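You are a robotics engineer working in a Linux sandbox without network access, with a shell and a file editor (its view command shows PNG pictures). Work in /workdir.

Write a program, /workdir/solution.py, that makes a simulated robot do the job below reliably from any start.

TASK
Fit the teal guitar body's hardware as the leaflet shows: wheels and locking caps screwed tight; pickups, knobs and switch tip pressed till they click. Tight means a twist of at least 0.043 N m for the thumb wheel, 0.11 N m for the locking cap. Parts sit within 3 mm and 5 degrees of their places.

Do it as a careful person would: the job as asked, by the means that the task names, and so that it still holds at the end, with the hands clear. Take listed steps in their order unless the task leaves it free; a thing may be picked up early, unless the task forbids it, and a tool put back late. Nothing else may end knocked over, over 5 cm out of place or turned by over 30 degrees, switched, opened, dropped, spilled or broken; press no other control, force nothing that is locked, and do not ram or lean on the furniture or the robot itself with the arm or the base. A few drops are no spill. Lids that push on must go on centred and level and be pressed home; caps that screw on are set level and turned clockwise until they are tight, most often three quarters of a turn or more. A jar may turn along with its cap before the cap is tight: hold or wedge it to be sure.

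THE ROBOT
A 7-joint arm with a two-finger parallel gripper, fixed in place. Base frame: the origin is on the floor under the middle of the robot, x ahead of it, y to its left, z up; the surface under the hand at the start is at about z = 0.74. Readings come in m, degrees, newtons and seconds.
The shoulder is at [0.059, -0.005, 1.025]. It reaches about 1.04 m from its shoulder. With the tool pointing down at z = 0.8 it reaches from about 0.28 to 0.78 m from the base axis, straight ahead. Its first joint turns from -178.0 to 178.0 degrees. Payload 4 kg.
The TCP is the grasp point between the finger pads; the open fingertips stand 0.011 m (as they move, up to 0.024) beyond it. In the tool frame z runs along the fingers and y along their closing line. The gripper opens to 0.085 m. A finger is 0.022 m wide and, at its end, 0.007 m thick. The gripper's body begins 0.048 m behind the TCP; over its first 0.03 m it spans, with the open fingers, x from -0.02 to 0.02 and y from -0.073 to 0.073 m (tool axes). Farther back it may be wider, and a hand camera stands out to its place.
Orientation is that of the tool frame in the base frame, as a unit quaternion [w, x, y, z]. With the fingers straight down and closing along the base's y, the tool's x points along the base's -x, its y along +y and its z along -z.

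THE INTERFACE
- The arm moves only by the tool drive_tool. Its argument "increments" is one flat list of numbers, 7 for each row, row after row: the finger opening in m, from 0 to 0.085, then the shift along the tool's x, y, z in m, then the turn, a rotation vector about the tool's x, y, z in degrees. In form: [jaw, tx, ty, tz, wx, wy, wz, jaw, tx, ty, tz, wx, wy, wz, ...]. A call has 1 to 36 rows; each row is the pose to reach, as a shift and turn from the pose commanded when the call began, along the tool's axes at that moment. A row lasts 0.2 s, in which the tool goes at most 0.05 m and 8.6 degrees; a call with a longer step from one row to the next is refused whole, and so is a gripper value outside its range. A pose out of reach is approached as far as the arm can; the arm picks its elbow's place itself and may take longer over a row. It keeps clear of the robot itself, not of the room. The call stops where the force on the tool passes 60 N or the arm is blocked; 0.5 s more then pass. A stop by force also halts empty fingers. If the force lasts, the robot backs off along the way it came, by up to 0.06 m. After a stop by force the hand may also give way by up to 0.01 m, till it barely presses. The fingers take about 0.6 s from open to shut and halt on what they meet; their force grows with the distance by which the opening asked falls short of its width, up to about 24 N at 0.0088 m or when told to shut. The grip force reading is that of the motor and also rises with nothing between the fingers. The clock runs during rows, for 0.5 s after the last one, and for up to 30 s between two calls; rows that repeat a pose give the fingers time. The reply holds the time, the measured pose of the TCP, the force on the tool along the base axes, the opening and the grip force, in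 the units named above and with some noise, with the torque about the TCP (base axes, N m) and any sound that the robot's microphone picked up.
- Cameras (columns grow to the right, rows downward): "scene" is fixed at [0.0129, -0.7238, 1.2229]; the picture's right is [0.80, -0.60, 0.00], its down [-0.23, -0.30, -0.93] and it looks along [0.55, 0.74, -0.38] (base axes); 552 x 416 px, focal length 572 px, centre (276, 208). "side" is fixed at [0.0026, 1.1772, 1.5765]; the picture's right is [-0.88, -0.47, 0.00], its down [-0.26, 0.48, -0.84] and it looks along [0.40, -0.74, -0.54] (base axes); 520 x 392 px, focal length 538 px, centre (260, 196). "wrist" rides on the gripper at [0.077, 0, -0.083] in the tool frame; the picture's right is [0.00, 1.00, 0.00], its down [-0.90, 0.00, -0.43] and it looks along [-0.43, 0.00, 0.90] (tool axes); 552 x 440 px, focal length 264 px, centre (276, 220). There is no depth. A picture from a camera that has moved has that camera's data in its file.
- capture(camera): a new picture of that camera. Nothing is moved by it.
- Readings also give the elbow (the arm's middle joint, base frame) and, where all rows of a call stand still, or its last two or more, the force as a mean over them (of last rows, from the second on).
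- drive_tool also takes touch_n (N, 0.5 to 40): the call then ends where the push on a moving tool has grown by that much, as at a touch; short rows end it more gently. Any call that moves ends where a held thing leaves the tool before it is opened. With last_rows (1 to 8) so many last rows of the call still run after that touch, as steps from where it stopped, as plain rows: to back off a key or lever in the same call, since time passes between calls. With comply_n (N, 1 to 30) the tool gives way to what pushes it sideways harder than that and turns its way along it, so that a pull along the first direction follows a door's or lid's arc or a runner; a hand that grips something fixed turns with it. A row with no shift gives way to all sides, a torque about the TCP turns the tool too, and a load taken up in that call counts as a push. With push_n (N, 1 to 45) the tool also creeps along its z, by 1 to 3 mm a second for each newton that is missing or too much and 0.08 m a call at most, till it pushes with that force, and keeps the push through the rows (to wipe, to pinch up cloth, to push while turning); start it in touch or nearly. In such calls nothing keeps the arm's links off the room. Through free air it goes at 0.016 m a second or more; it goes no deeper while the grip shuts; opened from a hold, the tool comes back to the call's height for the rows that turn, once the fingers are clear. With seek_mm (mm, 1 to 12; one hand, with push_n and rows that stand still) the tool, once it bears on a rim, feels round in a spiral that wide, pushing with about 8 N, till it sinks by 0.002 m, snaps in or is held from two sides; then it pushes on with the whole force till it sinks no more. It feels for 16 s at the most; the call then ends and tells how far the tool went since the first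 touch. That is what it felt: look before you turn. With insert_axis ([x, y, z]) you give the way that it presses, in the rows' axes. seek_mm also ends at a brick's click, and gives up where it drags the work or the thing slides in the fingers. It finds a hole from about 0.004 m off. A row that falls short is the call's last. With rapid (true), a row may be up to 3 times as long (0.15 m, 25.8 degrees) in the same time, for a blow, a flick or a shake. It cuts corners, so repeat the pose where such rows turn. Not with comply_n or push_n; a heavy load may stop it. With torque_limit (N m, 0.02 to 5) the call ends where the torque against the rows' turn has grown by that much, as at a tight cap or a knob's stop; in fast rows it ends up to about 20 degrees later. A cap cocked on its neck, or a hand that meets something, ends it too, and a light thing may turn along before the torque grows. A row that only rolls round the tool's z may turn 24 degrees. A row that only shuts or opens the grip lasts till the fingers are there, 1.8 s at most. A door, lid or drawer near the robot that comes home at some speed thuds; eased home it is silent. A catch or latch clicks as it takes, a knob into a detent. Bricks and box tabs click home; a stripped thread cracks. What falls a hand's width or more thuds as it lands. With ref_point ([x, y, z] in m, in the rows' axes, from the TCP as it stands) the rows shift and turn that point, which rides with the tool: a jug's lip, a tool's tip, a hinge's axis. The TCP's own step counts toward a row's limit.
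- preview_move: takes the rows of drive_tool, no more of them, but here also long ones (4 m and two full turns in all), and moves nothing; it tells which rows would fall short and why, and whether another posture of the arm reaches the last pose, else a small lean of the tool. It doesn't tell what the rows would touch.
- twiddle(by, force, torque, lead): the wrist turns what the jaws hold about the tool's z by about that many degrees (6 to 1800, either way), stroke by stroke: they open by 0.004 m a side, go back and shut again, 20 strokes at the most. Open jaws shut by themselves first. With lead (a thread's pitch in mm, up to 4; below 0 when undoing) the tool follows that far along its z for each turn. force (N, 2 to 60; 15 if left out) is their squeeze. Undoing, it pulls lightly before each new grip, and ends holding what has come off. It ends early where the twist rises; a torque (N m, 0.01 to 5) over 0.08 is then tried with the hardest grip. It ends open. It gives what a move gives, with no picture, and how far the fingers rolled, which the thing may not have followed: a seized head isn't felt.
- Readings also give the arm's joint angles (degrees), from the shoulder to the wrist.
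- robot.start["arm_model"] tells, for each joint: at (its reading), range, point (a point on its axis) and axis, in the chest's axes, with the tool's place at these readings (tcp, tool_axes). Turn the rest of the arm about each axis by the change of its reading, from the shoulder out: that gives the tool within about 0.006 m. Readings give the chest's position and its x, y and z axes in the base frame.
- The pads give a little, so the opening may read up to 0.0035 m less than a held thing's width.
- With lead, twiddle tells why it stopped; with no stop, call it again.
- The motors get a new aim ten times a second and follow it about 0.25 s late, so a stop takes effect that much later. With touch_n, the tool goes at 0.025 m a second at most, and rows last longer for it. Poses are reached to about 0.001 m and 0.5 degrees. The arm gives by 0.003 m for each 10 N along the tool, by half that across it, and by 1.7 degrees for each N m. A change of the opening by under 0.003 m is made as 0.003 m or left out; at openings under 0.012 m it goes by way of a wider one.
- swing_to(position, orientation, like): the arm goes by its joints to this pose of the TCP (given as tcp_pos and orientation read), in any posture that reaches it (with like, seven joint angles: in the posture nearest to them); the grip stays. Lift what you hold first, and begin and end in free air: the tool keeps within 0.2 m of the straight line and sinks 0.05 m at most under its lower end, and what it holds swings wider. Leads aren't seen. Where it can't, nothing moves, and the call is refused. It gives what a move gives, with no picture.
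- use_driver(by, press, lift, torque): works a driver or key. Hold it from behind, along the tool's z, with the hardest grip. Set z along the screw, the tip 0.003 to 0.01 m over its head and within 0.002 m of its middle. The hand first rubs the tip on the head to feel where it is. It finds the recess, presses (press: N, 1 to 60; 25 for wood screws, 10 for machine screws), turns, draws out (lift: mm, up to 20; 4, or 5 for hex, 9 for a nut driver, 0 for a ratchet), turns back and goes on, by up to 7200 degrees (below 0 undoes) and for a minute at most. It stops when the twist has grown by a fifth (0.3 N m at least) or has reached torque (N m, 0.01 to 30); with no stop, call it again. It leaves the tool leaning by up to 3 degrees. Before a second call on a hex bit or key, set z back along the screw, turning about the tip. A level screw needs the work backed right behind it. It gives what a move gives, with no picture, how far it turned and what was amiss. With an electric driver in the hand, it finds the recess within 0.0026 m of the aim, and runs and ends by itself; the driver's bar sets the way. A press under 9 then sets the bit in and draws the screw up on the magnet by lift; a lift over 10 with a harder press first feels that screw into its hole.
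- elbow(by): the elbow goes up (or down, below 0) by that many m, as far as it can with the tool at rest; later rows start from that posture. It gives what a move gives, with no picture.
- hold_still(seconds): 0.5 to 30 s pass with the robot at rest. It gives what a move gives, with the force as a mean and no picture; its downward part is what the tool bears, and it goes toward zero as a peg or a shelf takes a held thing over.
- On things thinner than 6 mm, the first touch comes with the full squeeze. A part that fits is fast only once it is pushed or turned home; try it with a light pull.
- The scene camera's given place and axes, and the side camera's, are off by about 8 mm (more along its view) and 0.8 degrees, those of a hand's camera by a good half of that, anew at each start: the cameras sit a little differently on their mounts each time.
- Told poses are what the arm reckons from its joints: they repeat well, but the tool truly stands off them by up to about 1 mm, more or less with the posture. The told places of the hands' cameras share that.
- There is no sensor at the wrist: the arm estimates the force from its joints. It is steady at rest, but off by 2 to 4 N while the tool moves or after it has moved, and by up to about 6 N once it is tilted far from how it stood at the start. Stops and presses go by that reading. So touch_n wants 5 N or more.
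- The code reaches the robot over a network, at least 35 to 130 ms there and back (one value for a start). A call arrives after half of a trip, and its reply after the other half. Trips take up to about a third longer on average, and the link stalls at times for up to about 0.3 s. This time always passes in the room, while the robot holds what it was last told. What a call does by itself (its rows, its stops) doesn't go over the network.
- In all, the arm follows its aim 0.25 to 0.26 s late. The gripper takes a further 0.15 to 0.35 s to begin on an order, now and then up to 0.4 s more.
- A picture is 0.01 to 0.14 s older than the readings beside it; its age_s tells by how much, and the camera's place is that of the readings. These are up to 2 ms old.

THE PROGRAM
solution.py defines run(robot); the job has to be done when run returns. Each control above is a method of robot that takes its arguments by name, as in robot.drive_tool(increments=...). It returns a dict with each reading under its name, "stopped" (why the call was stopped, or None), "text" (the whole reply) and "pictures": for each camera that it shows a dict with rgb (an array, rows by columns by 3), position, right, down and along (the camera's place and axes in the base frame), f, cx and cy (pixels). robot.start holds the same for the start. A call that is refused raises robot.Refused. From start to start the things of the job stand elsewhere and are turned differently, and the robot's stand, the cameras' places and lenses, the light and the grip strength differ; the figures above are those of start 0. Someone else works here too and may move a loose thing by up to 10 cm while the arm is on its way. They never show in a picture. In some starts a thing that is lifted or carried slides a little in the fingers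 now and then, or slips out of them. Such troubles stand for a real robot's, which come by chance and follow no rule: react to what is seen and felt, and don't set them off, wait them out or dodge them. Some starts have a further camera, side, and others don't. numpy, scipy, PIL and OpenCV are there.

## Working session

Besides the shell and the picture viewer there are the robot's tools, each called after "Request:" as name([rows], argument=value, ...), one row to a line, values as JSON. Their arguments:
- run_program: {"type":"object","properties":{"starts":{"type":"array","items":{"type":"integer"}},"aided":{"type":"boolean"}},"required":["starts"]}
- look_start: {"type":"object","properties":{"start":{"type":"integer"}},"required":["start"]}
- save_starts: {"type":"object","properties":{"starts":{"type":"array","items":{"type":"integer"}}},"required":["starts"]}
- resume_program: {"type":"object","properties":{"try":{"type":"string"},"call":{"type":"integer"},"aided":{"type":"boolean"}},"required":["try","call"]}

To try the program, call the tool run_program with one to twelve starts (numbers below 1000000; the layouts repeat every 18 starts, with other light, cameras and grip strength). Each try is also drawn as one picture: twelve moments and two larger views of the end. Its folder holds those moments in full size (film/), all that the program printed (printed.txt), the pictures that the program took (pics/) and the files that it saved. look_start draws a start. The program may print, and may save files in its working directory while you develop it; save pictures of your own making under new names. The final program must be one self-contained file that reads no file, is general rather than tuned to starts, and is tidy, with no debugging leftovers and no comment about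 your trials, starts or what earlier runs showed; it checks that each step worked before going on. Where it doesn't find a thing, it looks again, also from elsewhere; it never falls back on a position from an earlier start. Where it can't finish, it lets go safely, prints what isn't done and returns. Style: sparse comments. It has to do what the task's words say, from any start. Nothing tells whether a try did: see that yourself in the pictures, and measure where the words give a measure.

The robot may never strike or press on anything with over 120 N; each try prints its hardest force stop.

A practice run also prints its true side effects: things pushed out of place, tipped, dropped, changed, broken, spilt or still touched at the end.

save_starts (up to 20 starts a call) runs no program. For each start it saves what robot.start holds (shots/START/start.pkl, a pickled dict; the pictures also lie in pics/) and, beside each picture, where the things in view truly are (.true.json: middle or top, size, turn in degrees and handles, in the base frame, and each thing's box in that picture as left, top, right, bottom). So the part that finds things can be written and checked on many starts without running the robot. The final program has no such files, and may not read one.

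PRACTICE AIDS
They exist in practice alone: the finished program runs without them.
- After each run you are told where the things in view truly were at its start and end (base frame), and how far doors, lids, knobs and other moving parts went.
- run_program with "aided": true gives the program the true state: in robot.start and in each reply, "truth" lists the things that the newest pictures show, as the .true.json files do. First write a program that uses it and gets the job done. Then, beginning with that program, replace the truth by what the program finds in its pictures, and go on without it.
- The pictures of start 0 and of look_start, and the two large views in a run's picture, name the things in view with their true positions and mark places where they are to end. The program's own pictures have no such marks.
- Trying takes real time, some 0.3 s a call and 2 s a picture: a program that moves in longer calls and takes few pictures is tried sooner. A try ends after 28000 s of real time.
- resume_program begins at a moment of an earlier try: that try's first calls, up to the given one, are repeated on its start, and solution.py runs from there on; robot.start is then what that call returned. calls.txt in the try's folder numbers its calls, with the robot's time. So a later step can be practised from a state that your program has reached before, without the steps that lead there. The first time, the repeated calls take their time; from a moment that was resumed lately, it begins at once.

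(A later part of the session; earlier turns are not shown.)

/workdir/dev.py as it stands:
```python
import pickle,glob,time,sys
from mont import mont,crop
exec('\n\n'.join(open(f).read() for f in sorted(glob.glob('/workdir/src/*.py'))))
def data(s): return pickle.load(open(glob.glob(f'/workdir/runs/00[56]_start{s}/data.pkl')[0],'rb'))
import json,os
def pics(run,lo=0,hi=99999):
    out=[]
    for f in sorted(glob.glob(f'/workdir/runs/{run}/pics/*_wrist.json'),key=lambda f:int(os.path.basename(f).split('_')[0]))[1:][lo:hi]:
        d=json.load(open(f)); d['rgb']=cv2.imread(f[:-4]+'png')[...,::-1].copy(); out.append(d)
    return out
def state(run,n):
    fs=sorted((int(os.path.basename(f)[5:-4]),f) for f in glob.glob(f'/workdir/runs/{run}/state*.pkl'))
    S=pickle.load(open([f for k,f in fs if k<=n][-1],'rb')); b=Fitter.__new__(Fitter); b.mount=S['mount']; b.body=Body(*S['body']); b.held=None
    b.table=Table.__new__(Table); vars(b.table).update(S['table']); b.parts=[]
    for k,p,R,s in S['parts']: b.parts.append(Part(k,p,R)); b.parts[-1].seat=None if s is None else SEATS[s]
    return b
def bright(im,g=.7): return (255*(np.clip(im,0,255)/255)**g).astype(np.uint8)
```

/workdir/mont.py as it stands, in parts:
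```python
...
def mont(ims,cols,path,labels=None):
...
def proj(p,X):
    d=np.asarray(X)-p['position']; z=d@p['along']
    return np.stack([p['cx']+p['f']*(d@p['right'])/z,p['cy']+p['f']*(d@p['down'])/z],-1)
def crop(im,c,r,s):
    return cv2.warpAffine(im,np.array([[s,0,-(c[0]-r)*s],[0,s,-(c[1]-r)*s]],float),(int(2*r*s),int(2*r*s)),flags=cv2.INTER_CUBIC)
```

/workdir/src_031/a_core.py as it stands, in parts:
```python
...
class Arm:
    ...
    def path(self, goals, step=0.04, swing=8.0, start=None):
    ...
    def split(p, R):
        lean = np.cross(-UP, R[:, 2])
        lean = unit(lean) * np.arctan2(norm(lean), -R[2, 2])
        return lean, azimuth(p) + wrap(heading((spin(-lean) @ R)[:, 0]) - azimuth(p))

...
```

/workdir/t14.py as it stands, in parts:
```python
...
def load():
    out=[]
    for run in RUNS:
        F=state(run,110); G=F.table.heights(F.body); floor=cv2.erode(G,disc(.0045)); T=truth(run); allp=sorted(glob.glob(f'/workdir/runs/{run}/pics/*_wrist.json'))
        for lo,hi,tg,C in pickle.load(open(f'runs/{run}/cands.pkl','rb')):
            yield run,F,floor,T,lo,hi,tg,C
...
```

```bash
cd /workdir && cat src/c_table.py src/e_parts.py; ls runs/032_start70015; ls runs/032_start70015/pics | tail -40; tail -330 runs/032_start70015/calls.txt | cut -c1-140 | awk 'NR%1==0' | tail -60
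```

```text
# ---------------------------------------------------------------- the table

BOARD = 9 * MM
# What stands up from the body: x, y, radius and height in mm.
STANDING = [(-48, 37, 5, 20), (-48, -37, 5, 20), (-96, 41, 8, 24), (-96, -41, 8, 24),
            (-38, -90, 6, 11), (-70, -130, 6, 11), (-100, -87, 6, 11), (-134, -121, 6, 11),
            (*SWITCH, 7, 18)]


def disc(radius):
    size = 2 * int(round(radius / CELL)) + 1
    return cv2.getStructuringElement(cv2.MORPH_ELLIPSE, (size, size))


def grown(mask, radius):
    return cv2.dilate(mask.astype(np.uint8), disc(radius)) > 0


def opened(mask, radius):
    return grown(~grown(~mask, radius), radius)


def circle(radius, n=24):
    return radius * np.array([bearing(a)[:2] for a in np.arange(n) * 360 / n])


def read_map(grid, P):
    i = np.clip(np.round(to_cells(P)).astype(int), 0, np.array(grid.shape) - 1)
    return grid[i[..., 0], i[..., 1]]


def median_of(layers):
    """The median over layers in which NaN marks what was not seen."""
    rows = []
    for row in zip(*layers):
        row = np.sort(np.array(row, np.float32), axis=0)
        n = np.isfinite(row).sum(0, keepdims=True)
        rows.append(np.take_along_axis(row, (n - 1) // 2, 0)[0] + np.take_along_axis(row, n // 2, 0)[0])
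    return np.nan_to_num(np.array(rows) / 2)


def mosaic(views):
    """The log colours of the table from above, with the pictures' exposures evened out."""
    layers = [np.where(valid[..., None], np.log(image + 2), np.nan).astype(np.float16)
              for image, valid in (from_above(view, TABLE + BOARD) for view in views)]
    few = np.array([layer[::8, ::8] for layer in layers], np.float32)
    gains = np.zeros((len(layers), 1, 1, 3), np.float32)
    for _ in range(6):
        gains = np.nanmedian(few - median_of(few - gains), axis=(1, 2), keepdims=True)
    for layer, gain in zip(layers, gains):
        layer -= gain
    return cv2.blur(median_of(layers), (3, 3))


def best_match(mask, pattern, angles):
    """At each place, how well a pattern fits a mask at its best angle, and that angle."""
    best, turned = np.full(mask.shape, -np.inf, np.float32), np.zeros(mask.shape, int)
    for angle in angles:
        score = cv2.filter2D(mask.astype(np.float32), -1, pattern(angle).astype(np.float32),
                             borderType=cv2.BORDER_CONSTANT)
        turned[score > best] = angle
        np.maximum(best, score, out=best)
    return best, turned


def stroke(angle, length, thickness=1):
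    half = int(length / 2 / CELL)
    end = np.round(half * bearing(angle)[1::-1]).astype(int)
    return cv2.line(np.zeros((2 * half + 1,) * 2, np.uint8), tuple(half - end), tuple(half + end), 1, thickness)


class Table:
    """A map of the bare table, the boards and the leaflet, and of what stands out from them."""

    def __init__(self, views, body):
        colour = mosaic(views)
        on_body = fill(np.zeros(colour.shape[:2], np.uint8), body.world(OUTLINE), 1) > 0
        colour -= self.lighting(colour, on_body)
        light, warmth = colour.mean(-1), colour[..., 0] - colour[..., 2]
        labels, _ = ndimage.label(opened((np.abs(warmth) < 0.1) & (np.abs(light) < 0.2), 0.006))
        self.bare = np.isin(labels, labels[grown(on_body, 0.08)]) & (labels > 0)
        hull = cv2.convexHull(GRID[self.bare].astype(np.float32))[:, 0]
        self.top = grown(fill(np.zeros(light.shape, np.uint8), hull, 1), 0.004)
        self.ground = np.full(light.shape, TABLE, np.float32)
        self.clutter = (grown(on_body, 0.012) & grown(~on_body, 0.008) | grown(~self.top, 0.008)).astype(np.uint8)
        self.corners = np.zeros_like(self.clutter)
        self.add_boards((warmth > 0.3) & (colour[..., 0] > -0.1) & ~grown(on_body, 0.005))
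        self.add_leaflet(light, GRID[..., 0] > body.p[0] + 0.1)
        for x, y, radius, _ in STANDING:
            fill(self.clutter, body.at(x, y)[:2] + circle((radius + 9) * MM), 1)
        for cavity in (*CAVITIES, NECK_POCKET):
            self.clutter |= grown(fill(np.zeros_like(self.clutter), body.world(cavity), 1), 0.008)
        self.level = np.where(on_body, body.p[2] + 0.005, TABLE + 0.011)
        self.odd = self.oddness(views) * self.top

    @staticmethod
    def lighting(colour, on_body):
        """The bare table's colour as a smooth surface, grown outwards from around the body."""
        x, y = np.moveaxis(GRID - GRID[on_body].mean(0), -1, 0)
        terms = np.stack([x ** 0, x, y, x * x, x * y, y * y], -1).astype(np.float32)
        distance = cv2.distanceTransform((~on_body).astype(np.uint8), cv2.DIST_L2, 3) * CELL
        plain = (distance > 0.03) & (np.abs(colour[..., 0] - colour[..., 2]) < 0.2) & (colour[..., 1] > 1)
        smooth = np.median(colour[plain & (distance < 0.07) & (x > -0.1)], axis=0)
        for reach in (0.1, 0.15, 0.2, 0.3, 0.4, 0.6):
            use = plain & (distance < reach) & (np.abs(colour - smooth).max(-1) < 0.13)
            A = terms[use][::7]
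            smooth = terms @ np.linalg.solve(A.T @ A + np.diag([0, 1, 1, 1, 1, 1]), A.T @ colour[use][::7])
        return smooth

    def add_boards(self, wood):
        """Two boards hold hardware; any other wood belongs to another job."""
        def slab(angle, margin):
            corners = rectangle(0, 0, 270 + margin, 140 + margin) @ turn(UP, angle)[:2, :2].T / CELL + 130
            return cv2.fillPoly(np.zeros((261, 261), np.float32),
                                [np.round(16 * corners[:, ::-1]).astype(np.int32)], 1.0, shift=4)

        scores, angles = best_match(wood, lambda a: (4 * slab(a, -1) - 3 * slab(a, 30)) / slab(a, 0).sum(),
                                    range(-20, 21))
        for _ in range(2):
            best = np.unravel_index(scores.argmax(), scores.shape)
            if scores[best] > 0.5:
                corners = GRID[best] + rectangle(0, 0, 270, 140) @ turn(UP, angles[best])[:2, :2].T
                fill(self.ground, corners, TABLE + BOARD)
                for corner in corners:
                    fill(self.corners, corner + circle(0.013), 1)
                scores[norm(GRID - GRID[best], axis=-1) < 0.14] = 0
        other = opened(~opened(~wood | (self.ground > TABLE + MM), 0.009), 0.035)
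        self.ground[grown(other, 0.008)] = TABLE + BOARD
        self.clutter[grown(other, 0.018)] = 1

    def add_leaflet(self, light, beyond):
        """The leaflet leans back from a line that has bare table before it and paper behind."""
        foot = (np.roll(light, -4, 0) > np.roll(light, 7, 0) + 0.13) & np.roll(self.bare, 9, 0) & beyond
        foot &= np.roll(self.ground, -9, 0) <= TABLE + MM
        scores, angles = best_match(foot, lambda a: stroke(a + 90, 0.42, 3), range(-40, 41, 2))
        angle = angles.flat[scores.argmax()]
        middle = GRID[(scores >= 0.97 * scores.max()) & (angles == angle)].mean(0)
        depth, across, _ = np.moveaxis((GRID - middle) @ turn(UP, angle)[:2], -1, 0)
        under = (np.abs(across) < 0.22) & (depth > -0.002) & (depth < 0.25)
        self.ground[under] = TABLE + np.clip(2 * depth[under] + 0.02, 0, 0.275)
        self.top &= ~((np.abs(across) < 0.225 + 0.4 * depth) & (depth > -0.008))

    def oddness(self, views):
        layers = []
        for view in views:
            plain = cv2.medianBlur(view.image.astype(np.uint8), 31).astype(np.float32)
            odd = np.minimum(np.abs(np.log((view.image + 20) / (plain + 20))).max(-1), 0.4)
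            q = view.project(np.dstack([GRID, self.level]))
            odd = cv2.GaussianBlur(np.where(view.clear(q), view.sample(q, odd), np.nan), (9, 9), 2.2)
            layers.append(odd.astype(np.float16))
        odd = median_of(layers)
        lines = (cv2.morphologyEx(odd, cv2.MORPH_OPEN, stroke(angle + lean, 0.125))
                 for angle in (0, 90) for lean in range(-8, 9, 2))
        return odd - 0.7 * reduce(np.maximum, lines)

    def heights(self, body):
        """The height of everything but the hardware."""
        heights = fill(self.ground.copy(), body.world(OUTLINE), body.p[2])
        for cavity in (*CAVITIES, NECK_POCKET):
            fill(heights, body.world(cavity), body.p[2] - 0.018)
        for x, y, radius, height in STANDING:
            fill(heights, body.at(x, y)[:2] + circle(radius * MM), body.p[2] + height * MM)
        return heights

    def blobs(self, before=None, near=None):
        """Places where a part may lie, the likeliest first: what is new since an earlier map, and near a place."""
        peaks = (self.odd > 0.04) & (self.odd == cv2.dilate(self.odd, disc(0.015)))
        peaks &= norm(GRID - SHOULDER[:2], axis=-1) < 0.97
        worth = self.odd * np.where(self.clutter, 0.25, np.where(self.corners, 0.55, 1))
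        if before is not None:
            worth = worth + 3 * np.maximum(self.odd - cv2.dilate(before.odd, disc(0.003)) - 0.02, 0)
        worth = worth * np.where(grown(~self.top, 0.02), 0.2, 1)
        if near is not None:
            worth = worth / (1 + (norm(GRID - near[:2], axis=-1) / 0.15) ** 2)
        return np.dstack([GRID, self.level])[peaks][np.argsort(-worth[peaks])]
# ---------------------------------------------------------------- the hardware's shapes

def box(x, y, length, width):
    return rectangle(x, y, length, width) / MM


def bobbin(x, length, radius):
    ring = circle(radius, 16) @ turn(UP, 11.25)[:2, :2].T
    return ring + np.column_stack([np.full(16, x), np.sign(ring[:, 1]) * (length / 2 - radius)])


SIGHTS = unit(np.random.default_rng(0).normal(size=(500, 3)))


def prism(outline, bottom, top, chamfer=0.0):
    """A solid's edge points (place, tangent, the two faces' normals, 1 if only seen in silhouette)."""
    a = lifted(outline)
    b = np.roll(a, -1, 0)
    normals, edges = np.cross(unit(b - a), UP), []

    def steps(length):
        count = max(1, round(length / (3.5 if length < 20 else 7)))
        return (np.arange(count) + 0.5) / count

    for k, n in enumerate(normals):
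        for t in steps(norm(b[k] - a[k])):
            for shift, face in ((bottom * UP, -UP), (top * UP - chamfer * n, UP)):
                edges.append((a[k] + t * (b[k] - a[k]) + shift, np.cross(UP, n), face, n, 0 * UP))
        for t in steps(top - bottom):
            smooth = n @ normals[k - 1] > 0.8
            edges.append((a[k] + (bottom + t * (top - bottom)) * UP, UP, normals[k - 1], n, smooth * UP))
    faces = np.vstack([normals, UP, -UP]), np.r_[(a * normals).sum(1), top, -bottom]
    return np.array(edges), faces, np.vstack([a + bottom * UP, a + top * UP])


def ring(centre, radius, facing):
    facing = np.array(facing, float)
    across = np.cross(facing, (0, 1, 0))
    spokes = circle(1, int(np.clip(3 * radius, 6, 16))) @ np.array([across, np.cross(facing, across)])
    return np.array([(centre + radius * n, np.cross(facing, n), facing, facing, 0 * UP) for n in spokes])


class Shape:
    """Prisms with rings marked on them, given in mm from the underside and kept in m from the middle."""

    def __init__(self, prisms, rings, width, grip, painted=1, sure=0.57, flats=None):
        edges, self.solids, corners = zip(*prisms)
        self.width, self.round, self.sure = width * MM, len(prisms) == 1, sure
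        self.painted = sum(map(len, edges[:painted]))
        P, self.T, self.A, self.B, smooth = np.moveaxis(np.vstack([*edges, *rings]), 1, 0)
        self.smooth = smooth.any(1)
        self.covered = np.array([self.blocked(P, d) & (not self.round) for d in SIGHTS])
        corners = MM * np.vstack(corners)
        self.height = corners[:, 2].max()
        self.P = MM * P - self.height / 2 * UP
        self.hull = corners[ConvexHull(corners).vertices] - self.height / 2 * UP
        self.reach = norm(self.hull, axis=1).max()
        self.grip = MM * np.linspace(*grip, 12) - self.height / 2
        # Where jaws can close from the underside to the top: the thickness there, and places along the part.
        self.flats = (MM * flats[0], MM * np.array(flats[1])) if flats else (self.height, np.zeros(1))

    def blocked(self, P, direction):
        hit = np.zeros(len(P), bool)
        for normals, offsets in self.solids:
            rate = normals @ direction
            t = (offsets - 0.3 - P @ normals.T) / rate
            hit |= np.maximum(t[:, rate < 0].max(1), 0) < t[:, rate > 0].min(1)
        return hit

    def visible(self, p, R, eye):
        """The edge points that show from a place, and how well each can be expected to show."""
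        eye = (eye - p) @ R
        a, b = ((eye - self.P) * self.A).sum(1), ((eye - self.P) * self.B).sum(1)
        shown = np.where(self.smooth, a * b < 0, np.maximum(a, b) > 0.12 * norm(eye))
        shown &= ~self.covered[(SIGHTS @ eye).argmax()]
        lit = np.maximum((a > 0) * (self.A @ R[2]), (b > 0) * (self.B @ R[2]))
        return np.flatnonzero(shown), np.where(lit[shown] > 0.4, 1.0, 0.4)

    def attitudes(self, like=None):
        """Ways to lie on a level surface or, given a rough attitude, also to lean on something."""
        if self.round:
            return [turn(UP, yaw) @ turn([0, 1, 0], tilt) for tilt in range(0, 181, 18)
                    for yaw in np.linspace(0, 360, 1 + int(22 * np.sin(np.radians(tilt))), endpoint=False)]
        rolls = (0, 90, 180, 270)
        yaws, poses = range(0, 180, 6), [(roll, 0) for roll in rolls]
        if like is not None:
            yaws = heading(like[:, 1]) - 90 + np.arange(-16, 17, 4)
            poses += [(roll + lean, 0) for roll in rolls for lean in (-20, 20, 45)]
            poses += [(roll, pitch) for roll in rolls for pitch in (-10, 10)]
            poses += [(roll, pitch) for roll in (0, 180) for pitch in (-30, -20, 20, 30)]
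            poses += [(roll, pitch) for roll in (-15, 15) for pitch in (-10, 10)]
        return [turn(UP, yaw) @ turn([1, 0, 0], pitch) @ turn([0, 1, 0], roll)
                for roll, pitch in poses for yaw in yaws]


def turned_part(radius, height, chamfer, rings, **more):
    rings = [ring(z * UP, r, UP if z else -UP) for z, r in rings]
    return Shape([prism(circle(radius), 0, height, chamfer)], rings, 2 * radius, **more)


def bar(beam, saddles, rings, width, span, height, bore, **more):
    """A beam that merges into an eye at each end."""
    end = beam[2][:, 1].max()
    eyes = [prism(circle(width / 2, 16) + (0, y), 0, height) for y in (-span / 2, span / 2)]
    eyes = [(edges[np.abs(edges[:, 0, 1]) > end + 0.5], *rest) for edges, *rest in eyes]
    beam = (beam[0][np.abs(beam[0][:, 0, 1]) < end - 0.5], *beam[1:])
    bores = [ring((0, y, z), bore, UP if z else -UP) for y in (-span / 2, span / 2) for z in (0, height)]
    return Shape([beam, *saddles, *eyes], rings + bores, width, **more)


STRINGS = 10.4 * (np.arange(6) - 2.5)
WHEEL = turned_part(10.3, 8, 0.1, [(0, 2.5), (8, 2.5)], grip=(1.5, 8))
CAP = turned_part(8.8, 14, 0.8, [(0, 3.3)], grip=(3, 13))
KNOB = turned_part(12.3, 14, 0.75, [(0, 3.3), (14.4, 7)], grip=(3, 13))
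TIP = turned_part(5.9, 17, 0.8, [(0, 2.3)], grip=(3, 16))
BRIDGE = bar(prism(box(0, 0, 13.4, 64.5), 0, 8.6), [prism(box(0, y, 5.2, 7.7), 8.6, 12.7) for y in STRINGS],
             [], 13.7, 74, 8.9, 2.6, grip=(2, 8.6), flats=(8.9, (43, -43)))
TAILPIECE = bar(prism(box(0, 0, 16, 69), 0.8, 11.2), [],
                [ring((9 * x, y, 6), 1.3, (x, 0, 0)) for x in (-1, 1) for y in STRINGS],
                17.6, 82, 11.9, 3.2, grip=(2.5, 10), flats=(12, (0, 20, -20, 40, -40)))
PICKUP = Shape([prism(box(0, 0, 44, 88), 19, 21.5), prism(bobbin(-9, 68, 8.8), 21.5, 30.2),
                prism(bobbin(9, 68, 8.8), 21.5, 30.2), prism(box(0, 0, 37, 69), 0, 19)],
               [ring((x, y, 30.3), 2.2, UP) for x in (-9, 9) for y in STRINGS], 35.7, (23.5, 30),
               painted=3, sure=0.52)

# Ranges of warmth (log of red over blue) and of lightness against the surroundings.
BRASS, CHROME = ((0.5, 9), (0.3, 9)), ((-0.3, 0.5), (0.35, 9))
BLACK, CREAM = ((-0.4, 0.5), (0, 0.72)), ((0, 0.65), (0.78, 9))
KINDS = {"thumb wheel": (WHEEL, BRASS, 2), "saddle bridge": (BRIDGE, CHROME, 1),
         "stop tailpiece": (TAILPIECE, CHROME, 1), "locking cap": (CAP, CHROME, 2),
         "black pickup": (PICKUP, BLACK, 1), "cream pickup": (PICKUP, CREAM, 1),
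         "volume knob": (KNOB, BRASS, 2), "tone knob": (KNOB, BLACK, 2), "switch tip": (TIP, CREAM, 1)}


class Part:
    def __init__(self, kind, p, R, score=1.0):
        self.kind, self.shape, self.score = kind, KINDS[kind][0], score
        self.p, self.R, self.seat, self.tried = p, R, None, []

    def place(self, p, R):
        self.p, self.R = p, R

    @property
    def tilt(self):
        return angle_between(self.R[:, 2], UP)

    @property
    def upright(self):
        return self.R[2, 2] > 0 and np.ptp(self.shape.hull[:, :2] @ self.R[2, :2]) < 0.0025

    def level(self):
        self.R = turn(UP, heading(self.R[:, 1]) - 90)

    def corners(self):
        return self.shape.hull @ self.R.T + self.p

    def distance(self, point):
        """How far a point lies outside the part's outline, seen from above."""
        outline = cv2.convexHull((self.corners()[:, :2] / MM).astype(np.float32))
        return -MM * cv2.pointPolygonTest(outline, (point[0] / MM, point[1] / MM), True)

    def overlaps(self, other):
        return min(self.distance(other.p), other.distance(self.p)) <= 0.002

    def stamp(self, heights):
        corners = self.corners()
        shape = fill(np.zeros_like(heights), corners[ConvexHull(corners[:, :2]).vertices], corners[:, 2].max())
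        np.maximum(heights, shape, out=heights)
calls.txt
film
film.png
pics
printed.txt
solution.py
933_wrist.json
933_wrist.png
936_wrist.json
936_wrist.png
939_wrist.json
939_wrist.png
942_wrist.json
942_wrist.png
945_wrist.json
945_wrist.png
948_wrist.json
948_wrist.png
957_wrist.json
957_wrist.png
960_wrist.json
960_wrist.png
963_wrist.json
963_wrist.png
966_wrist.json
966_wrist.png
972_wrist.json
972_wrist.png
975_wrist.json
975_wrist.png
978_wrist.json
978_wrist.png
981_wrist.json
981_wrist.png
984_wrist.json
984_wrist.png
987_wrist.json
987_wrist.png
990_wrist.json
990_wrist.png
993_wrist.json
993_wrist.png
996_wrist.json
996_wrist.png
999_wrist.json
999_wrist.png
1067 2057.2 s drive_tool
1068 2058.0 s drive_tool
1069 2058.0 s capture
1070 2061.4 s drive_tool
1071 2062.2 s drive_tool
1072 2062.2 s capture
1073 2064.3 s drive_tool
1074 2065.0 s drive_tool
1075 2065.1 s capture
1076 2079.6 s drive_tool
1077 2080.3 s drive_tool
1078 2080.4 s capture
1079 2082.6 s drive_tool
1080 2083.3 s drive_tool
1081 2083.4 s capture
1082 2086.4 s drive_tool
1083 2087.2 s drive_tool
1084 2087.2 s capture
1085 2089.0 s drive_tool
1086 2089.8 s drive_tool
1087 2089.8 s capture
1088 2096.0 s drive_tool
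1089 2096.8 s drive_tool
1090 2096.9 s capture
1091 2099.5 s drive_tool
1092 2100.2 s drive_tool
1093 2100.3 s capture
1094 2102.3 s drive_tool
1095 2103.1 s drive_tool
1096 2103.2 s capture
1097 2106.2 s drive_tool
1098 2106.9 s drive_tool
1099 2107.0 s capture
1100 2120.4 s drive_tool
1101 2121.2 s drive_tool
1102 2121.3 s capture
1103 2123.5 s drive_tool
1104 2124.2 s drive_tool
1105 2124.3 s capture
1106 2127.7 s drive_tool
1107 2128.4 s drive_tool
1108 2128.5 s capture
1109 2130.3 s drive_tool
1110 2131.1 s drive_tool
1111 2131.1 s capture
1112 2143.4 s drive_tool
1113 2144.1 s drive_tool
1114 2144.2 s capture
1115 2146.8 s drive_tool
1116 2147.6 s drive_tool
1117 2147.6 s capture
1118 2149.4 s drive_tool
1119 2150.2 s drive_tool
1120 2150.2 s capture
1121 2153.2 s drive_tool
1122 2154.0 s drive_tool
1123 2154.1 s capture
1124 2182.7 s drive_tool
1125 2184.2 s drive_tool
1126 2188.6 s swing_to
```

```bash
cd /workdir && cat src/a_core.py mont.py; cat runs/032_start70015/printed.txt; cat runs/032_start70015/pics/1123_wrist.json; ls runs | grep 4009; ls runs/030_start4009
```

```text
"""Fits the guitar's hardware in the leaflet's order, seeing with the wrist camera.

Lengths are in metres unless they are multiplied by MM; angles are in degrees.
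"""
from functools import reduce
from itertools import product

import cv2
import numpy as np
from numpy.lib.stride_tricks import sliding_window_view
from numpy.linalg import norm
from scipy import ndimage
from scipy.interpolate import CubicSpline
from scipy.spatial import ConvexHull
from scipy.spatial.transform import Rotation

MM = 0.001
UP = np.array([0.0, 0.0, 1.0])
TABLE = 0.74
SHOULDER = np.array([0.06, 0.0, 1.025])
UPPER_ARM, FOREARM, HAND = 0.4208, 0.3143, 0.3095
CAMERA = np.array([0.077, 0.0, -0.083])


class Trouble(Exception):
    """A step did not work, and may be tried again."""


class Unfinished(Exception):
    """The job cannot go on."""


# ---------------------------------------------------------------- geometry

def unit(v):
    return v / np.maximum(norm(v, axis=-1, keepdims=True), 1e-12)


def turn(axis, angle):
    return Rotation.from_rotvec(np.asarray(axis, float) * np.radians(angle)).as_matrix()


def spin(vector):
    return cv2.Rodrigues(np.asarray(vector, float))[0]


def rotvec(R):
    return Rotation.from_matrix(R).as_rotvec()


def angle_between(a, b):
    return float(np.degrees(np.arccos(np.clip(unit(a) @ unit(b), -1, 1))))


def wrap(angle, period=360):
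    return (angle + period / 2) % period - period / 2


def heading(v):
    return float(np.degrees(np.arctan2(v[1], v[0])))


def bearing(angle):
    return np.array([np.cos(np.radians(angle)), np.sin(np.radians(angle)), 0.0])


def azimuth(p):
    return heading(np.asarray(p)[:2] - SHOULDER[:2])


def tool_axes(yaw, tilt=0.0):
    """Fingers down with the camera towards yaw; a tilt swings the fingers that way."""
    return turn(UP, yaw) @ turn([0, -1, 0], tilt) @ np.diag([1.0, -1.0, -1.0])


def tip_length(jaw):
    """How far the fingertips stand beyond the TCP at an opening."""
    return float(np.interp(jaw, [0, 0.012, 0.025, 0.04, 0.06, 0.085],
                           [0.024, 0.0243, 0.0239, 0.0222, 0.0186, 0.011]))


def posture(p, R):
    """Joint angles for a pose with the elbow up, or None if it is out of easy reach."""
    wrist = p - HAND * R[:, 2] - SHOULDER
    d = norm(wrist)
    if not 0.29 < d < 0.722 or wrist[0] < 0.1:
        return None
    j1 = heading(wrist)
    j4 = np.degrees(np.arccos((d * d - UPPER_ARM ** 2 - FOREARM ** 2) / (2 * UPPER_ARM * FOREARM)))
    j2 = angle_between(wrist, UP) - np.degrees(np.arcsin(FOREARM * np.sin(np.radians(j4)) / d))
    M = (turn(UP, j1) @ turn([0, 1, 0], j2 + j4)).T @ R @ np.diag([-1.0, -1.0, 1.0])
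    j6 = np.degrees(np.arccos(np.clip(M[2, 2], -1, 1)))
    j5, j7 = -heading(M[:2, 2]), -heading([-M[2, 0], M[2, 1]])
    if not 14 < j6 < 112 or abs(j5) > 125 or abs(j7) > 150:
        return None
    return [j1, j2, 0.0, j4, j5, j6, j7]


# ---------------------------------------------------------------- the arm

class Arm:
    """Moves the tool to poses in the base frame and keeps the last readings."""

    def __init__(self, robot):
        self.robot = robot
        self.jaw, self.clicked = 0.085, False
        self.read(robot.start)

    def read(self, reply, aim=None):
        self.reply = reply
        w, x, y, z = reply["orientation"]
        self.p = np.array(reply["tcp_pos"], float)
        self.R = Rotation.from_quat([x, y, z, w]).as_matrix()
        self.width = reply["grip_width"]
        self.joints = reply["joint angles"]
        self.stopped = reply["stopped"]
        self.clicked |= any(line.startswith("heard") and ("snap" in line or "click" in line)
                            for line in reply["text"].splitlines())
        # Rows count from the commanded pose, which the readings only scatter around.
        if aim is None or self.stopped or norm(aim[0] - self.p) > 2.5 * MM:
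            self.aim_p, self.aim_R = self.p, self.R
        else:
            self.aim_p = aim[0] + 0.2 * (self.p - aim[0])
            self.aim_R = aim[1] @ spin(0.2 * rotvec(aim[1].T @ self.R))
        return reply

    def row(self, p, R, jaw):
        shift = self.aim_R.T @ (p - self.aim_p)
        return [float(v) for v in (jaw, *shift, *np.degrees(rotvec(self.aim_R.T @ R)))]

    def drive(self, poses, **options):
        for k in range(0, len(poses), 36):
            rows = [v for p, R in poses[k:k + 36] for v in self.row(p, R, self.jaw)]
            reply = self.robot.drive_tool(increments=rows, **options)
            self.read(reply, None if "push_n" in options else poses[k:k + 36][-1])
            if self.stopped:
                break
        return self.reply

    def path(self, goals, step=0.04, swing=8.0, start=None):
        poses, (p0, R0) = [], start or (self.aim_p, self.aim_R)
        for p, R in goals:
            p = np.asarray(p, float)
            n = max(norm(p - p0) / step, np.degrees(norm(rotvec(R0.T @ R))) / swing, 1)
            poses += between(p0, R0, p, R, int(np.ceil(n)))
            p0, R0 = p, R
        return poses

    def move(self, p=None, R=None, jaw=None, step=0.04, **options):
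        if jaw is not None:
            self.jaw = float(np.clip(jaw, 0, 0.085))
        goal = (self.aim_p if p is None else p, self.aim_R if R is None else R)
        return self.drive(self.path([goal], step), **options)

    def grip(self, jaw):
        self.jaw = float(np.clip(jaw, 0, 0.085))
        return self.drive([(self.aim_p, self.aim_R)] * 3)

    def swing(self, p, R):
        x, y, z, w = Rotation.from_matrix(R).as_quat().tolist()
        self.read(self.robot.swing_to(position=[float(v) for v in p], orientation=[w, x, y, z],
                                      like=[float(v) for v in posture(p, R)]))

    def picture(self):
        return self.robot.capture(camera="wrist")["pictures"]["wrist"]


def between(p0, R0, p1, R1, n):
    """Poses from one to another; the turn about the vertical keeps the camera off the robot's side."""
    def split(p, R):
        lean = np.cross(-UP, R[:, 2])
        lean = unit(lean) * np.arctan2(norm(lean), -R[2, 2])
        return lean, azimuth(p) + wrap(heading((spin(-lean) @ R)[:, 0]) - azimuth(p))

    (lean0, yaw0), (lean1, yaw1) = split(p0, R0), split(p1, R1)
    if abs(wrap(yaw1 - yaw0)) < 30:
        yaw1 = yaw0 + wrap(yaw1 - yaw0)
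    n = max(n, int(np.ceil((abs(yaw1 - yaw0) + np.degrees(norm(lean1 - lean0))) / 8.3)))
    return [(p0 + t * (p1 - p0), spin(lean0 + t * (lean1 - lean0)) @ tool_axes(yaw0 + t * (yaw1 - yaw0)))
            for t in np.arange(1, n + 1) / n]


def camera_pose(eye, yaw, tilt):
    R = tool_axes(yaw, tilt)
    return np.asarray(eye, float) - R @ CAMERA, R
import cv2,numpy as np
def mont(ims,cols,path,labels=None):
    h=max(i.shape[0] for i in ims); w=max(i.shape[1] for i in ims)
    rows=(len(ims)+cols-1)//cols
    M=np.zeros((rows*h,cols*w,3),np.uint8)
    for k,i in enumerate(ims):
        if i.ndim==2: i=np.dstack([i]*3)
        i=np.ascontiguousarray(i[...,::-1]).astype(np.uint8)
        if labels is not None: cv2.putText(i,str(labels[k]),(3,14),0,0.45,(0,255,255),1)
        M[k//cols*h:k//cols*h+i.shape[0],k%cols*w:k%cols*w+i.shape[1]]=i
    cv2.imwrite(path,M)
def proj(p,X):
    d=np.asarray(X)-p['position']; z=d@p['along']
    return np.stack([p['cx']+p['f']*(d@p['right'])/z,p['cy']+p['f']*(d@p['down'])/z],-1)
def crop(im,c,r,s):
    return cv2.warpAffine(im,np.array([[s,0,-(c[0]-r)*s],[0,s,-(c[1]-r)*s]],float),(int(2*r*s),int(2*r*s)),flags=cv2.INTER_CUBIC)
Stopped: the switch tip cannot be gripped. Not fitted: switch tip.
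{"position": [0.4103, 0.5583, 1.1096], "right": [0.8462, -0.5328, -0.0044], "down": [-0.5286, -0.8384, -0.1328], "along": [0.0671, 0.1148, -0.9911], "f": 264.1, "cx": 276.0, "cy": 220.0, "age_s": 0.033}030_start4009
calls.txt
film
film.png
log.txt
pics
printed.txt
solution.py
state258.pkl
state299.pkl
state375.pkl
state450.pkl
state501.pkl
state556.pkl
state601.pkl
state646.pkl
state674.pkl
state728.pkl
state757.pkl
state78.pkl
state788.pkl
state820.pkl
state850.pkl
```

```bash
cd /workdir && cat src/f_match.py; sed -n 780,935p runs/032_start70015/calls.txt | awk '{printf "%s:%s:%s ", $1,$2,substr($4,1,3)} END{print ""}'
```

```text
# ---------------------------------------------------------------- finding a shape in pictures

def contrast(difference, profile):
    return norm(difference / (profile.mean(1, keepdims=True) + 25), axis=-1)


def outline_in(view, shape, p, R, reach):
    """The shape's edge points in a view: which, their weights, and where the picture has edges there."""
    k, weight = shape.visible(p, R, view.eye)
    P = shape.P[k] @ R.T + p
    q, n = view.normals(P, shape.T[k] @ R.T)
    use = view.shows(P)
    k, weight, q, n = k[use], weight[use], q[use], n[use]
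    if not len(k):
        return k, weight, q, n, weight, weight
    return (k, weight, q, n, *view.edges(q, n, reach, contrast))


def refine(views, shape, p, R, reaches=(4, 3, 2, 1.5), stiffness=(200,) * 3 + (3,) * 3):
    """Draws a pose onto the pictures' edges; the stiffness, along the part's axes, holds it back."""
    p0, R0 = p, R
    for reach in reaches:
        seen = [outline_in(view, shape, p, R, reach) for view in views]

        def residuals(x):
            S, out = spin(R0 @ x[3:]) @ R, []
            for view, (k, weight, q, n, offset, strength) in zip(views, seen):
                off = ((view.project(shape.P[k] @ S.T + p + R0 @ x[:3]) - q) * n).sum(1) - offset
                out.append(off * np.sqrt(weight * np.clip(strength / 0.25 - 0.1, 0, 1)))
            return np.concatenate(out)

        prior = np.r_[(p0 - p) @ R0, rotvec(R0 @ R.T) @ R0]
        x, _ = solve(residuals, prior, np.array(stiffness, float), 5, reach / 3)
        p, R = p + R0 @ x[:3], spin(R0 @ x[3:]) @ R
    return p, R


def evidence(views, shape, p, R):
    """How much of the shape's edges the pictures show (0 to 1), and of how many."""
    found = total = 0.0
    for view in views:
        _, weight, _, _, offset, strength = outline_in(view, shape, p, R, 1.5)
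        found += weight @ (np.clip(strength / 0.12 - 0.25, 0, 1) * np.exp(-(offset / 1.1) ** 2))
        total += weight.sum()
    return found / max(total, 12 * len(views) + 8), total


def still_there(views, part):
    p, R = refine(views, part.shape, part.p, part.R, (3, 2, 1.5), (500, 500, 2000, 100, 100, 100))
    return norm(p - part.p) < 0.002 and evidence(views, part.shape, p, R)[0] > part.shape.sure - 0.1


class Patch:
    """Edge maps of the pictures, laid on a level plane around a place."""
    STEP, HALF, BINS = 1.3 * MM, 100, 8

    def __init__(self, views, target, ground):
        self.views, self.ground = views, ground
        self.middle = np.r_[target[:2], ground + 0.015]
        s = self.STEP * np.arange(-self.HALF, self.HALF + 0.1, 0.5)
        plane = self.middle + np.stack([*np.meshgrid(s, s, indexing="ij"), np.zeros((len(s),) * 2)], -1)
        self.maps = []
        for view in views:
            q = view.project(plane)
            gx, gy = np.gradient(cv2.GaussianBlur(np.log(view.sample(q) + 25), (0, 0), 0.8), axis=(0, 1))
            xx, yy, xy = (gx * gx).sum(-1), (gy * gy).sum(-1), (gx * gy).sum(-1)
            size, angle = np.sqrt(xx + yy), np.arctan2(2 * xy, xx - yy) / 2
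            size = size / (size + 0.06) * np.minimum(size / (1.6 * cv2.blur(size, (9, 9)) + 0.01), 1)
            maps = np.array([cv2.GaussianBlur(cv2.dilate(size * np.cos(angle - a) ** 8, np.ones((3, 3))), (0, 0), 1.3)
                             for a in np.arange(self.BINS) * np.pi / self.BINS], np.float32)
            self.maps.append(np.where(view.clear(q), maps - 0.5 * maps.mean(0), 0.08)[:, ::2, ::2].copy())

    def scan(self, shape, poses, radius, count):
        """The best few of some poses, each shifted to where it fits best."""
        r, pad = int(radius / self.STEP), 7
        windows = [sliding_window_view(m, (2 * (r + pad) + 1,) * 2, (1, 2)) for m in self.maps]
        lifts, found = MM * np.arange(-9, 10, 3), []
        for p, R in poses:
            score, total = np.zeros((len(lifts), 2 * r + 1, 2 * r + 1), np.float32), 0
            for view, window in zip(self.views, windows):
                k, weight = (a[::1 + len(shape.P) // 300] for a in shape.visible(p, R, view.eye))
                ray, T = shape.P[k] @ R.T + p - view.eye, shape.T[k] @ R.T
                flat = view.eye + ray * (self.middle[2] - view.eye[2]) / ray[:, 2:] - self.middle
                i, j = np.round(flat[:, :2] / self.STEP).astype(int).T + self.HALF - r - pad
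                T = T - ray * T[:, 2:] / ray[:, 2:]
                b = np.round(np.arctan2(T[:, 0], -T[:, 1]) / np.pi * self.BINS).astype(int) % self.BINS
                edge = window.shape[1] - 1
                votes = np.tensordot(weight.astype(np.float32), window[b, i.clip(0, edge), j.clip(0, edge)], 1)
                total += weight.sum()
                slope = (p - view.eye)[:2] / (view.eye - p)[2] / self.STEP
                for n, (i, j) in enumerate(pad + np.round(lifts[:, None] * slope).astype(int).clip(-pad, pad)):
                    score[n] += votes[i:i + 2 * r + 1, j:j + 2 * r + 1]
            n, i, j = np.unravel_index(score.argmax(), score.shape)
            found.append((score.max() / total ** 0.75, p + ((i - r) * self.STEP, (j - r) * self.STEP, lifts[n]), R))
        best = []
        for _, p, R in sorted(found, key=lambda f: -f[0]):
            if len(best) < count and all(norm(p - q) > 0.008 or R[:, 2] @ S[:, 2] < 0.93 for q, S in best):
                best.append((p, R))
        return best

    def search(self, shape):
        """Likely poses of a shape that covers the place."""
        resting = [(np.r_[self.middle[:2], self.ground - (shape.hull @ R[2]).min()], R) for R in shape.attitudes()]
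        poses = self.scan(shape, resting, 0.9 * shape.reach + 0.008, 5)
        if not shape.round:
            rough = poses[:1] + [(p, R) for p, R in poses if norm(p - poses[0][0]) > 0.015][:1]
            poses = [pose for p, R in rough
                     for pose in self.scan(shape, [(p, S) for S in shape.attitudes(R)], 0.012, 4)]
        poses = [refine(self.views, shape, p, R) for p, R in poses]
        return poses + [refine(self.views, shape, p, R * (-1, 1, -1), (2, 1.5)) for p, R in poses[:2]]


def has_colour(views, shape, p, R, colour):
    tones = []
    for view in views:
        k, eye = shape.visible(p, R, view.eye)[0], unit((view.eye - p) @ R)
        k = k[(k < shape.painted) & ~shape.smooth[k]]
        P = np.vstack([(shape.P[k] - 0.002 * other[k])[(face[k] @ eye > 0.3) & (face[k] @ R[2] > 0.4)]
                       for face, other in ((shape.A, shape.B), (shape.B, shape.A))])
        q = view.project(P @ R.T + p)
        if view.clear(q).any():
            rgb = view.sample(q[view.clear(q)]) + 3
            around = np.median(view.sample(view.project(p + lifted(circle(shape.reach + 0.015)))).max(1))
            tones.append(np.median([np.log(rgb[:, 0] / rgb[:, 2]), rgb.max(1) / around], axis=1))
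    return bool(tones) and all(low < v < high for v, (low, high) in zip(np.median(tones, axis=0), colour))


def underside(views, shape, p, R):
    """How much the lower end looks like the underside; about 1 if it cannot be told.

    Caps and the switch tip have their bore there, the others the wider mouth of a through hole.
    """
    bores, radius = ((0.041, -0.041), 0.0032) if shape is TAILPIECE else ((0,), 0.0025)
    blind, seen = shape in (CAP, TIP), [(0.25, 1.0)]
    radii = np.linspace(0.02, 0.26, 13) * shape.width if blind else np.linspace(0.6, 1.8, 13) * radius
    spots = lifted(np.vstack([circle(r) for r in radii]))
    for view, y in product(views, bores):
        middle = p + R @ (0, y, -shape.height / 2)
        facing = -unit(view.eye - middle) @ R[:, 2]
        if facing > (0.25 if blind else 0.4) and view.shows(middle[None] - 0.002 * R[:, 2])[0]:
            tone = np.log(view.sample(view.project(middle + spots @ R.T)).sum(1) + 30)
            if blind:
                slope = (spots + UP) @ np.linalg.lstsq(spots + UP, tone, rcond=None)[0]
                seen.append((facing, np.std(tone - slope) / 0.1))
            else:
                tone = tone.reshape(13, -1)
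                dark = np.median(np.median(tone[-3:], axis=0) - tone, axis=1)
                if dark[:3].mean() > 0.2:
                    seen.append((facing, dark[4:8].mean() / dark[:3].mean() / 0.33))
    facing, look = np.array(seen).T
    return np.average(look, weights=facing ** 5)


def recognise(views, target, ground, heights, known):
    """The parts that lie at a place, apart from those that are known and have not moved."""
    levels, options = [float(read_map(ground, target))], []
    around = target + lifted(np.vstack([circle(0.012), circle(0.024)]))
    for level in (read_map(ground, around).max(), read_map(ground, around[:24]).min(),
                  np.percentile(read_map(heights, around), 90)):
        if all(abs(level - other) > 0.012 for other in levels) and level < TABLE + 0.08:
            levels.append(float(level))
    patches = [Patch(views, target, level) for level in levels]
    floor, roof = cv2.erode(ground, disc(0.0045)), cv2.dilate(heights, disc(0.0045))
    for view in views:
        view.scene = floor
    for patch, shape in product(patches, (WHEEL, CAP, KNOB, TIP, BRIDGE, TAILPIECE, PICKUP)):
        for p, R in patch.search(shape):
            share, total = evidence(views, shape, p, R)
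            corners = shape.hull @ R.T + p
            if corners[:, 2].min() < read_map(floor, corners).min() - 0.004:
                continue
            share *= min(total / (22 * len(views)), 1)
            share -= 0.06 * ((corners[:, 2] - read_map(floor, corners)).min() < -0.004)
            share -= 0.12 * ((corners[:, 2] - read_map(roof, corners)).min() > 0.004)
            if share > shape.sure - 0.08:
                options += [((share - 0.3) * total, Part(kind, p, R, share))
                            for kind, (form, colour, _) in KINDS.items()
                            if form is shape and has_colour(views, shape, p, R, colour)]
    found = []
    for _, part in sorted(options, key=lambda option: -option[0]):
        rivals = [other for other in found + known if other.overlaps(part)]
        if not any(other in found or other.seat or still_there(views, other) for other in rivals):
            found.append(part)
    for part in found:
        if part.shape in (CAP, TIP, WHEEL, TAILPIECE):
            flipped = part.R * (-1, 1, -1)
            if underside(views, part.shape, part.p, flipped) > underside(views, part.shape, part.p, part.R):
                part.place(*refine(views, part.shape, part.p, flipped, (2, 1.5)))
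    return found
780:1617.4:dri 781:1617.5:cap 782:1619.5:dri 783:1620.2:dri 784:1620.3:cap 785:1623.3:dri 786:1624.1:dri 787:1624.1:cap 788:1631.8:dri 789:1632.6:dri 790:1632.7:cap 791:1633.5:dri 792:1635.0:dri 793:1636.6:dri 794:1641.5:dri 795:1643.1:dri 796:1644.1:dri 797:1646.7:dri 798:1647.5:dri 799:1647.6:cap 800:1649.4:dri 801:1650.1:dri 802:1650.2:cap 803:1653.6:dri 804:1654.3:dri 805:1654.4:cap 806:1656.6:dri 807:1657.4:dri 808:1657.4:cap 809:1663.3:dri 810:1667.5:swi 811:1669.2:dri 812:1670.0:dri 813:1670.0:cap 814:1672.2:dri 815:1672.9:dri 816:1673.0:cap 817:1674.4:dri 818:1675.1:dri 819:1675.2:cap 820:1676.6:dri 821:1677.3:dri 822:1677.4:cap 823:1679.7:dri 824:1680.5:dri 825:1680.5:cap 826:1681.9:dri 827:1682.7:dri 828:1682.8:cap 829:1684.5:dri 830:1685.2:dri 831:1685.3:cap 832:1687.6:dri 833:1688.4:dri 834:1688.4:cap 835:1690.0:dri 836:1690.8:dri 837:1690.8:cap 838:1692.4:dri 839:1693.9:dri 840:1694.0:cap 841:1695.7:dri 842:1696.4:dri 843:1696.5:cap 844:1698.0:dri 845:1698.8:dri 846:1698.9:cap 847:1700.4:dri 848:1701.2:dri 849:1701.2:cap 850:1703.9:dri 851:1705.5:dri 852:1705.5:cap 853:1707.5:dri 854:1708.2:dri 855:1708.3:cap 856:1711.1:dri 857:1711.9:dri 858:1712.0:cap 859:1713.9:dri 860:1714.7:dri 861:1714.8:cap 862:1716.7:dri 863:1718.2:dri 864:1718.3:cap 865:1719.9:dri 866:1733.2:dri 867:1734.0:dri 868:1734.0:cap 869:1736.2:dri 870:1737.0:dri 871:1737.1:cap 872:1740.1:dri 873:1740.9:dri 874:1740.9:cap 875:1742.7:dri 876:1743.5:dri 877:1743.5:cap 878:1753.2:dri 879:1753.9:dri 880:1754.0:cap 881:1756.6:dri 882:1757.3:dri 883:1757.4:cap 884:1759.2:dri 885:1760.0:dri 886:1760.0:cap 887:1763.0:dri 888:1763.8:dri 889:1763.8:cap 890:1792.1:dri 891:1794.5:dri 892:1798.1:dri 893:1799.0:dri 894:1800.8:dri 895:1805.9:swi 896:1809.6:dri 897:1810.4:dri 898:1810.4:cap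 899:1812.6:dri 900:1813.4:dri 901:1813.5:cap 902:1816.5:dri 903:1817.2:dri 904:1817.3:cap 905:1819.1:dri 906:1819.8:dri 907:1819.9:cap 908:1825.0:dri 909:1827.2:swi 910:1830.1:dri 911:1831.6:dri 912:1831.7:cap 913:1833.0:dri 914:1833.8:dri 915:1833.9:cap 916:1835.4:dri 917:1836.2:dri 918:1836.2:cap 919:1837.7:dri 920:1838.5:dri 921:1838.6:cap 922:1839.9:dri 923:1840.7:dri 924:1840.8:cap 925:1842.1:dri 926:1842.9:dri 927:1843.0:cap 928:1844.7:dri 929:1845.4:dri 930:1845.5:cap 931:1847.8:dri 932:1849.3:dri 933:1849.4:cap 934:1851.7:dri 935:1853.2:dri 
```

```bash
cd /workdir && cat > t60.py <<'E'
from dev import *
fs=sorted(glob.glob('runs/032_start70015/pics/*_wrist.json'),key=lambda f:int(os.path.basename(f).split('_')[0]))
print(len(fs))
for f in fs[-115:]:
    d=json.load(open(f)); p=np.array(d['position']); a=np.array(d['along']); t=p+a*(0.75-p[2])/a[2]
    print(os.path.basename(f)[:-11],p.round(2).tolist(),t[:2].round(2).tolist(),end=' | ')
E
python3 t60.py; ls runs/032_start70015/film
```

```text
293
788 [0.58, 0.15, 0.91] [0.51, 0.13] | 799 [0.46, 0.04, 0.95] [0.42, 0.05] | 802 [0.56, 0.23, 0.95] [0.47, 0.2] | 805 [0.61, 0.08, 0.95] [0.51, 0.05] | 808 [0.41, 0.18, 0.95] [0.39, 0.15] | 811 [0.62, 0.45, 0.89] [0.57, 0.4] | 816 [0.62, 0.45, 0.86] [0.58, 0.41] | 819 [0.55, 0.2, 0.91] [0.47, 0.17] | 835 [0.37, 0.21, 0.95] [0.36, 0.18] | 838 [0.58, 0.12, 0.95] [0.49, 0.09] | 841 [0.52, 0.27, 0.95] [0.43, 0.23] | 844 [0.43, 0.07, 0.95] [0.4, 0.08] | 847 [0.55, -0.16, 0.84] [0.65, -0.28] | 856 [0.52, -0.08, 0.91] [0.45, -0.11] | 860 [0.61, -0.15, 0.91] [0.54, -0.17] | 863 [0.55, -0.3, 0.91] [0.52, -0.23] | 866 [0.41, -0.24, 0.91] [0.43, -0.16] | 871 [0.31, -0.28, 1.11] [0.25, -0.21] | 874 [0.4, -0.17, 1.11] [0.31, -0.12] | 877 [0.44, -0.03, 1.11] [0.34, -0.02] | 880 [0.42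, 0.12, 1.11] [0.33, 0.09] | 883 [0.35, 0.24, 1.11] [0.28, 0.18] | 886 [0.24, 0.34, 1.11] [0.19, 0.25] | 889 [0.31, 0.47, 1.11] [0.29, 0.44] | 892 [0.47, 0.34, 1.11] [0.44, 0.32] | 895 [0.56, 0.16, 1.11] [0.53, 0.15] | 898 [0.59, -0.04, 1.11] [0.55, -0.03] | 901 [0.54, -0.23, 1.11] [0.51, -0.22] | 904 [0.41, -0.39, 1.11] [0.39, -0.37] | 907 [0.5, -0.49, 1.11] [0.53, -0.53] | 910 [0.65, -0.29, 1.11] [0.7, -0.31] | 913 [0.72, -0.05, 1.11] [0.77, -0.05] | 916 [0.69, 0.2, 1.11] [0.73, 0.22] | 919 [0.57, 0.42, 1.11] [0.6, 0.45] | 922 [0.37, 0.58, 1.11] [0.39, 0.63] | 926 [0.49, -0.23, 0.91] [0.5, -0.16] | 930 [0.63, -0.29, 0.91] [0.59, -0.22] | 933 [0.68, -0.14, 0.91] [0.61, -0.17] | 936 [0.59, -0.08, 0.91] [0.51, -0.1] | 939 [0.58, -0.08, 0.91] [0.51, -0.1] | 942 [0.69, -0.22, 0.91] [0.62, -0.2] | 945 [0.6, -0.3, 0.91] [0.53, -0.27] | 948 [0.48, -0.2, 0.91] [0.49, -0.12] | 957 [0.43, -0.22, 0.91] [0.44, -0.15] | 960 [0.58, -0.28, 0.91] [0.54, -0.21] | 963 [0.63, -0.13, 0.91] [0.56, -0.15] | 966 [0.53, -0.07, 0.91] [0.46, -0.09] | 972 [0.24, -0.33, 1.11] [0.19, -0.25] | 975 [0.35, -0.24, 1.11] [0.27, -0.18] | 978 [0.42, -0.12, 1.11] [0.33, -0.09] | 981 [0.44, 0.03, 1.11] [0.34, 0.02] | 984 [0.4, 0.17, 1.11] [0.31, 0.12] | 987 [0.31, 0.28, 1.11] [0.25, 0.21] | 990 [0.41, 0.39, 1.11] [0.39, 0.37] | 993 [0.54, 0.23, 1.11] [0.51, 0.22] | 996 [0.59, 0.04, 1.11] [0.55, 0.04] | 999 [0.56, -0.16, 1.11] [0.53, -0.15] | 1002 [0.47, -0.34, 1.11] [0.44, -0.32] | 1005 [0.31, -0.47, 1.11] [0.29, -0.44] | 1008 [0.37, -0.58, 1.11] [0.39, -0.62] | 1011 [0.57, -0.42, 1.11] [0.6, -0.45] | 1014 [0.69, -0.2, 1.11] [0.73, -0.22] | 1017 [0.72, 0.05, 1.11] [0.77, 0.05] | 1020 [0.65, 0.29, 1.11] [0.7, 0.31] | 1023 [0.5, 0.49, 1.11] [0.53, 0.53] | 1027 [0.58, -0.08, 0.91] [0.51, -0.1] | 1030 [0.68, -0.14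, 0.91] [0.61, -0.16] | 1033 [0.63, -0.28, 0.91] [0.59, -0.22] | 1036 [0.48, -0.23, 0.91] [0.49, -0.16] | 1039 [0.47, -0.2, 0.91] [0.48, -0.12] | 1042 [0.59, -0.3, 0.91] [0.52, -0.27] | 1045 [0.68, -0.22, 0.91] [0.61, -0.2] | 1048 [0.57, -0.08, 0.91] [0.5, -0.1] | 1058 [0.53, -0.07, 0.91] [0.46, -0.09] | 1061 [0.63, -0.13, 0.91] [0.56, -0.16] | 1064 [0.58, -0.28, 0.91] [0.54, -0.21] | 1067 [0.43, -0.22, 0.91] [0.45, -0.15] | 1072 [0.29, -0.3, 1.11] [0.23, -0.22] | 1075 [0.39, -0.19, 1.11] [0.3, -0.14] | 1078 [0.44, -0.05, 1.11] [0.34, -0.04] | 1081 [0.43, 0.09, 1.11] [0.33, 0.07] | 1084 [0.37, 0.22, 1.11] [0.29, 0.16] | 1087 [0.26, 0.32, 1.11] [0.21, 0.24] | 1090 [0.34, 0.45, 1.11] [0.32, 0.42] | 1093 [0.49, 0.31, 1.11] [0.46, 0.29] | 1096 [0.58, 0.13, 1.11] [0.54, 0.12] | 1099 [0.59, -0.07, 1.11] [0.55, -0.07] | 1102 [0.52, -0.26, 1.11] [0.49, -0.25] | 1105 [0.39, -0.42, 1.11] [0.36, -0.39] | 1108 [0.47, -0.52, 1.11] [0.5, -0.56] | 1111 [0.63, -0.33, 1.11] [0.67, -0.35] | 1114 [0.71, -0.09, 1.11] [0.76, -0.1] | 1117 [0.7, 0.16, 1.11] [0.75, 0.17] | 1120 [0.59, 0.39, 1.11] [0.63, 0.42] | 1123 [0.41, 0.56, 1.11] [0.43, 0.6] | 1127 [0.54, -0.0, 0.95] [0.51, -0.02] | 1130 [0.69, -0.03, 0.95] [0.61, -0.07] | 1134 [0.67, -0.18, 0.95] [0.61, -0.11] | 1137 [0.51, -0.15, 0.95] [0.49, -0.13] | 1140 [0.41, -0.24, 0.91] [0.43, -0.17] | 1143 [0.55, -0.3, 0.91] [0.52, -0.23] | 1146 [0.61, -0.16, 0.91] [0.54, -0.18] | 1149 [0.52, -0.09, 0.91] [0.44, -0.11] | 1152 [0.52, -0.21, 0.95] [0.58, -0.18] | 1155 [0.56, -0.06, 0.95] [0.53, -0.08] | 1158 [0.71, -0.1, 0.95] [0.62, -0.14] | 1161 [0.67, -0.25, 0.95] [0.62, -0.18] | 1164 [0.48, -0.22, 0.91] [0.49, -0.15] | 1167 [0.62, -0.27, 0.91] [0.58, -0.21] | 1170 [0.68, -0.13, 0.91] [0.6, -0.15] | 1173 [0.57, -0.07, 0.91] [0.5, -0.09] | 1176 [0.56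, -0.07, 0.91] [0.49, -0.09] | 1179 [0.68, -0.21, 0.91] [0.61, -0.19] | 1182 [0.59, -0.29, 0.91] [0.52, -0.26] | 1185 [0.47, -0.19, 0.91] [0.48, -0.12] | 00_0s.png
01_48s.png
02_93s.png
03_166s.png
04_301s.png
05_456s.png
06_775s.png
07_1021s.png
08_1271s.png
09_1567s.png
10_1830s.png
11_2189s.png
```

```bash
cd /workdir && cat > t61.py <<'E'
from dev import *
from mont import proj
def pic(n):
    f=f'runs/032_start70015/pics/{n}_wrist.json'; d=json.load(open(f)); d={k:np.array(v) for k,v in d.items()}; d['rgb']=cv2.imread(f[:-4]+'png')[...,::-1].copy(); return d
ims=[];L=[847,860,863,926,930,933,936,1027,1030,1033,1164,1167,1170,1173,1176,1185]
for n in L:
    d=pic(n); c=proj(d,[0.574,-0.179,0.746]); ims.append(bright(crop(d['rgb'],c,80,2)))
mont(ims,4,'v/a.png',L)
E
python3 t61.py
```

```text
(no output)
```

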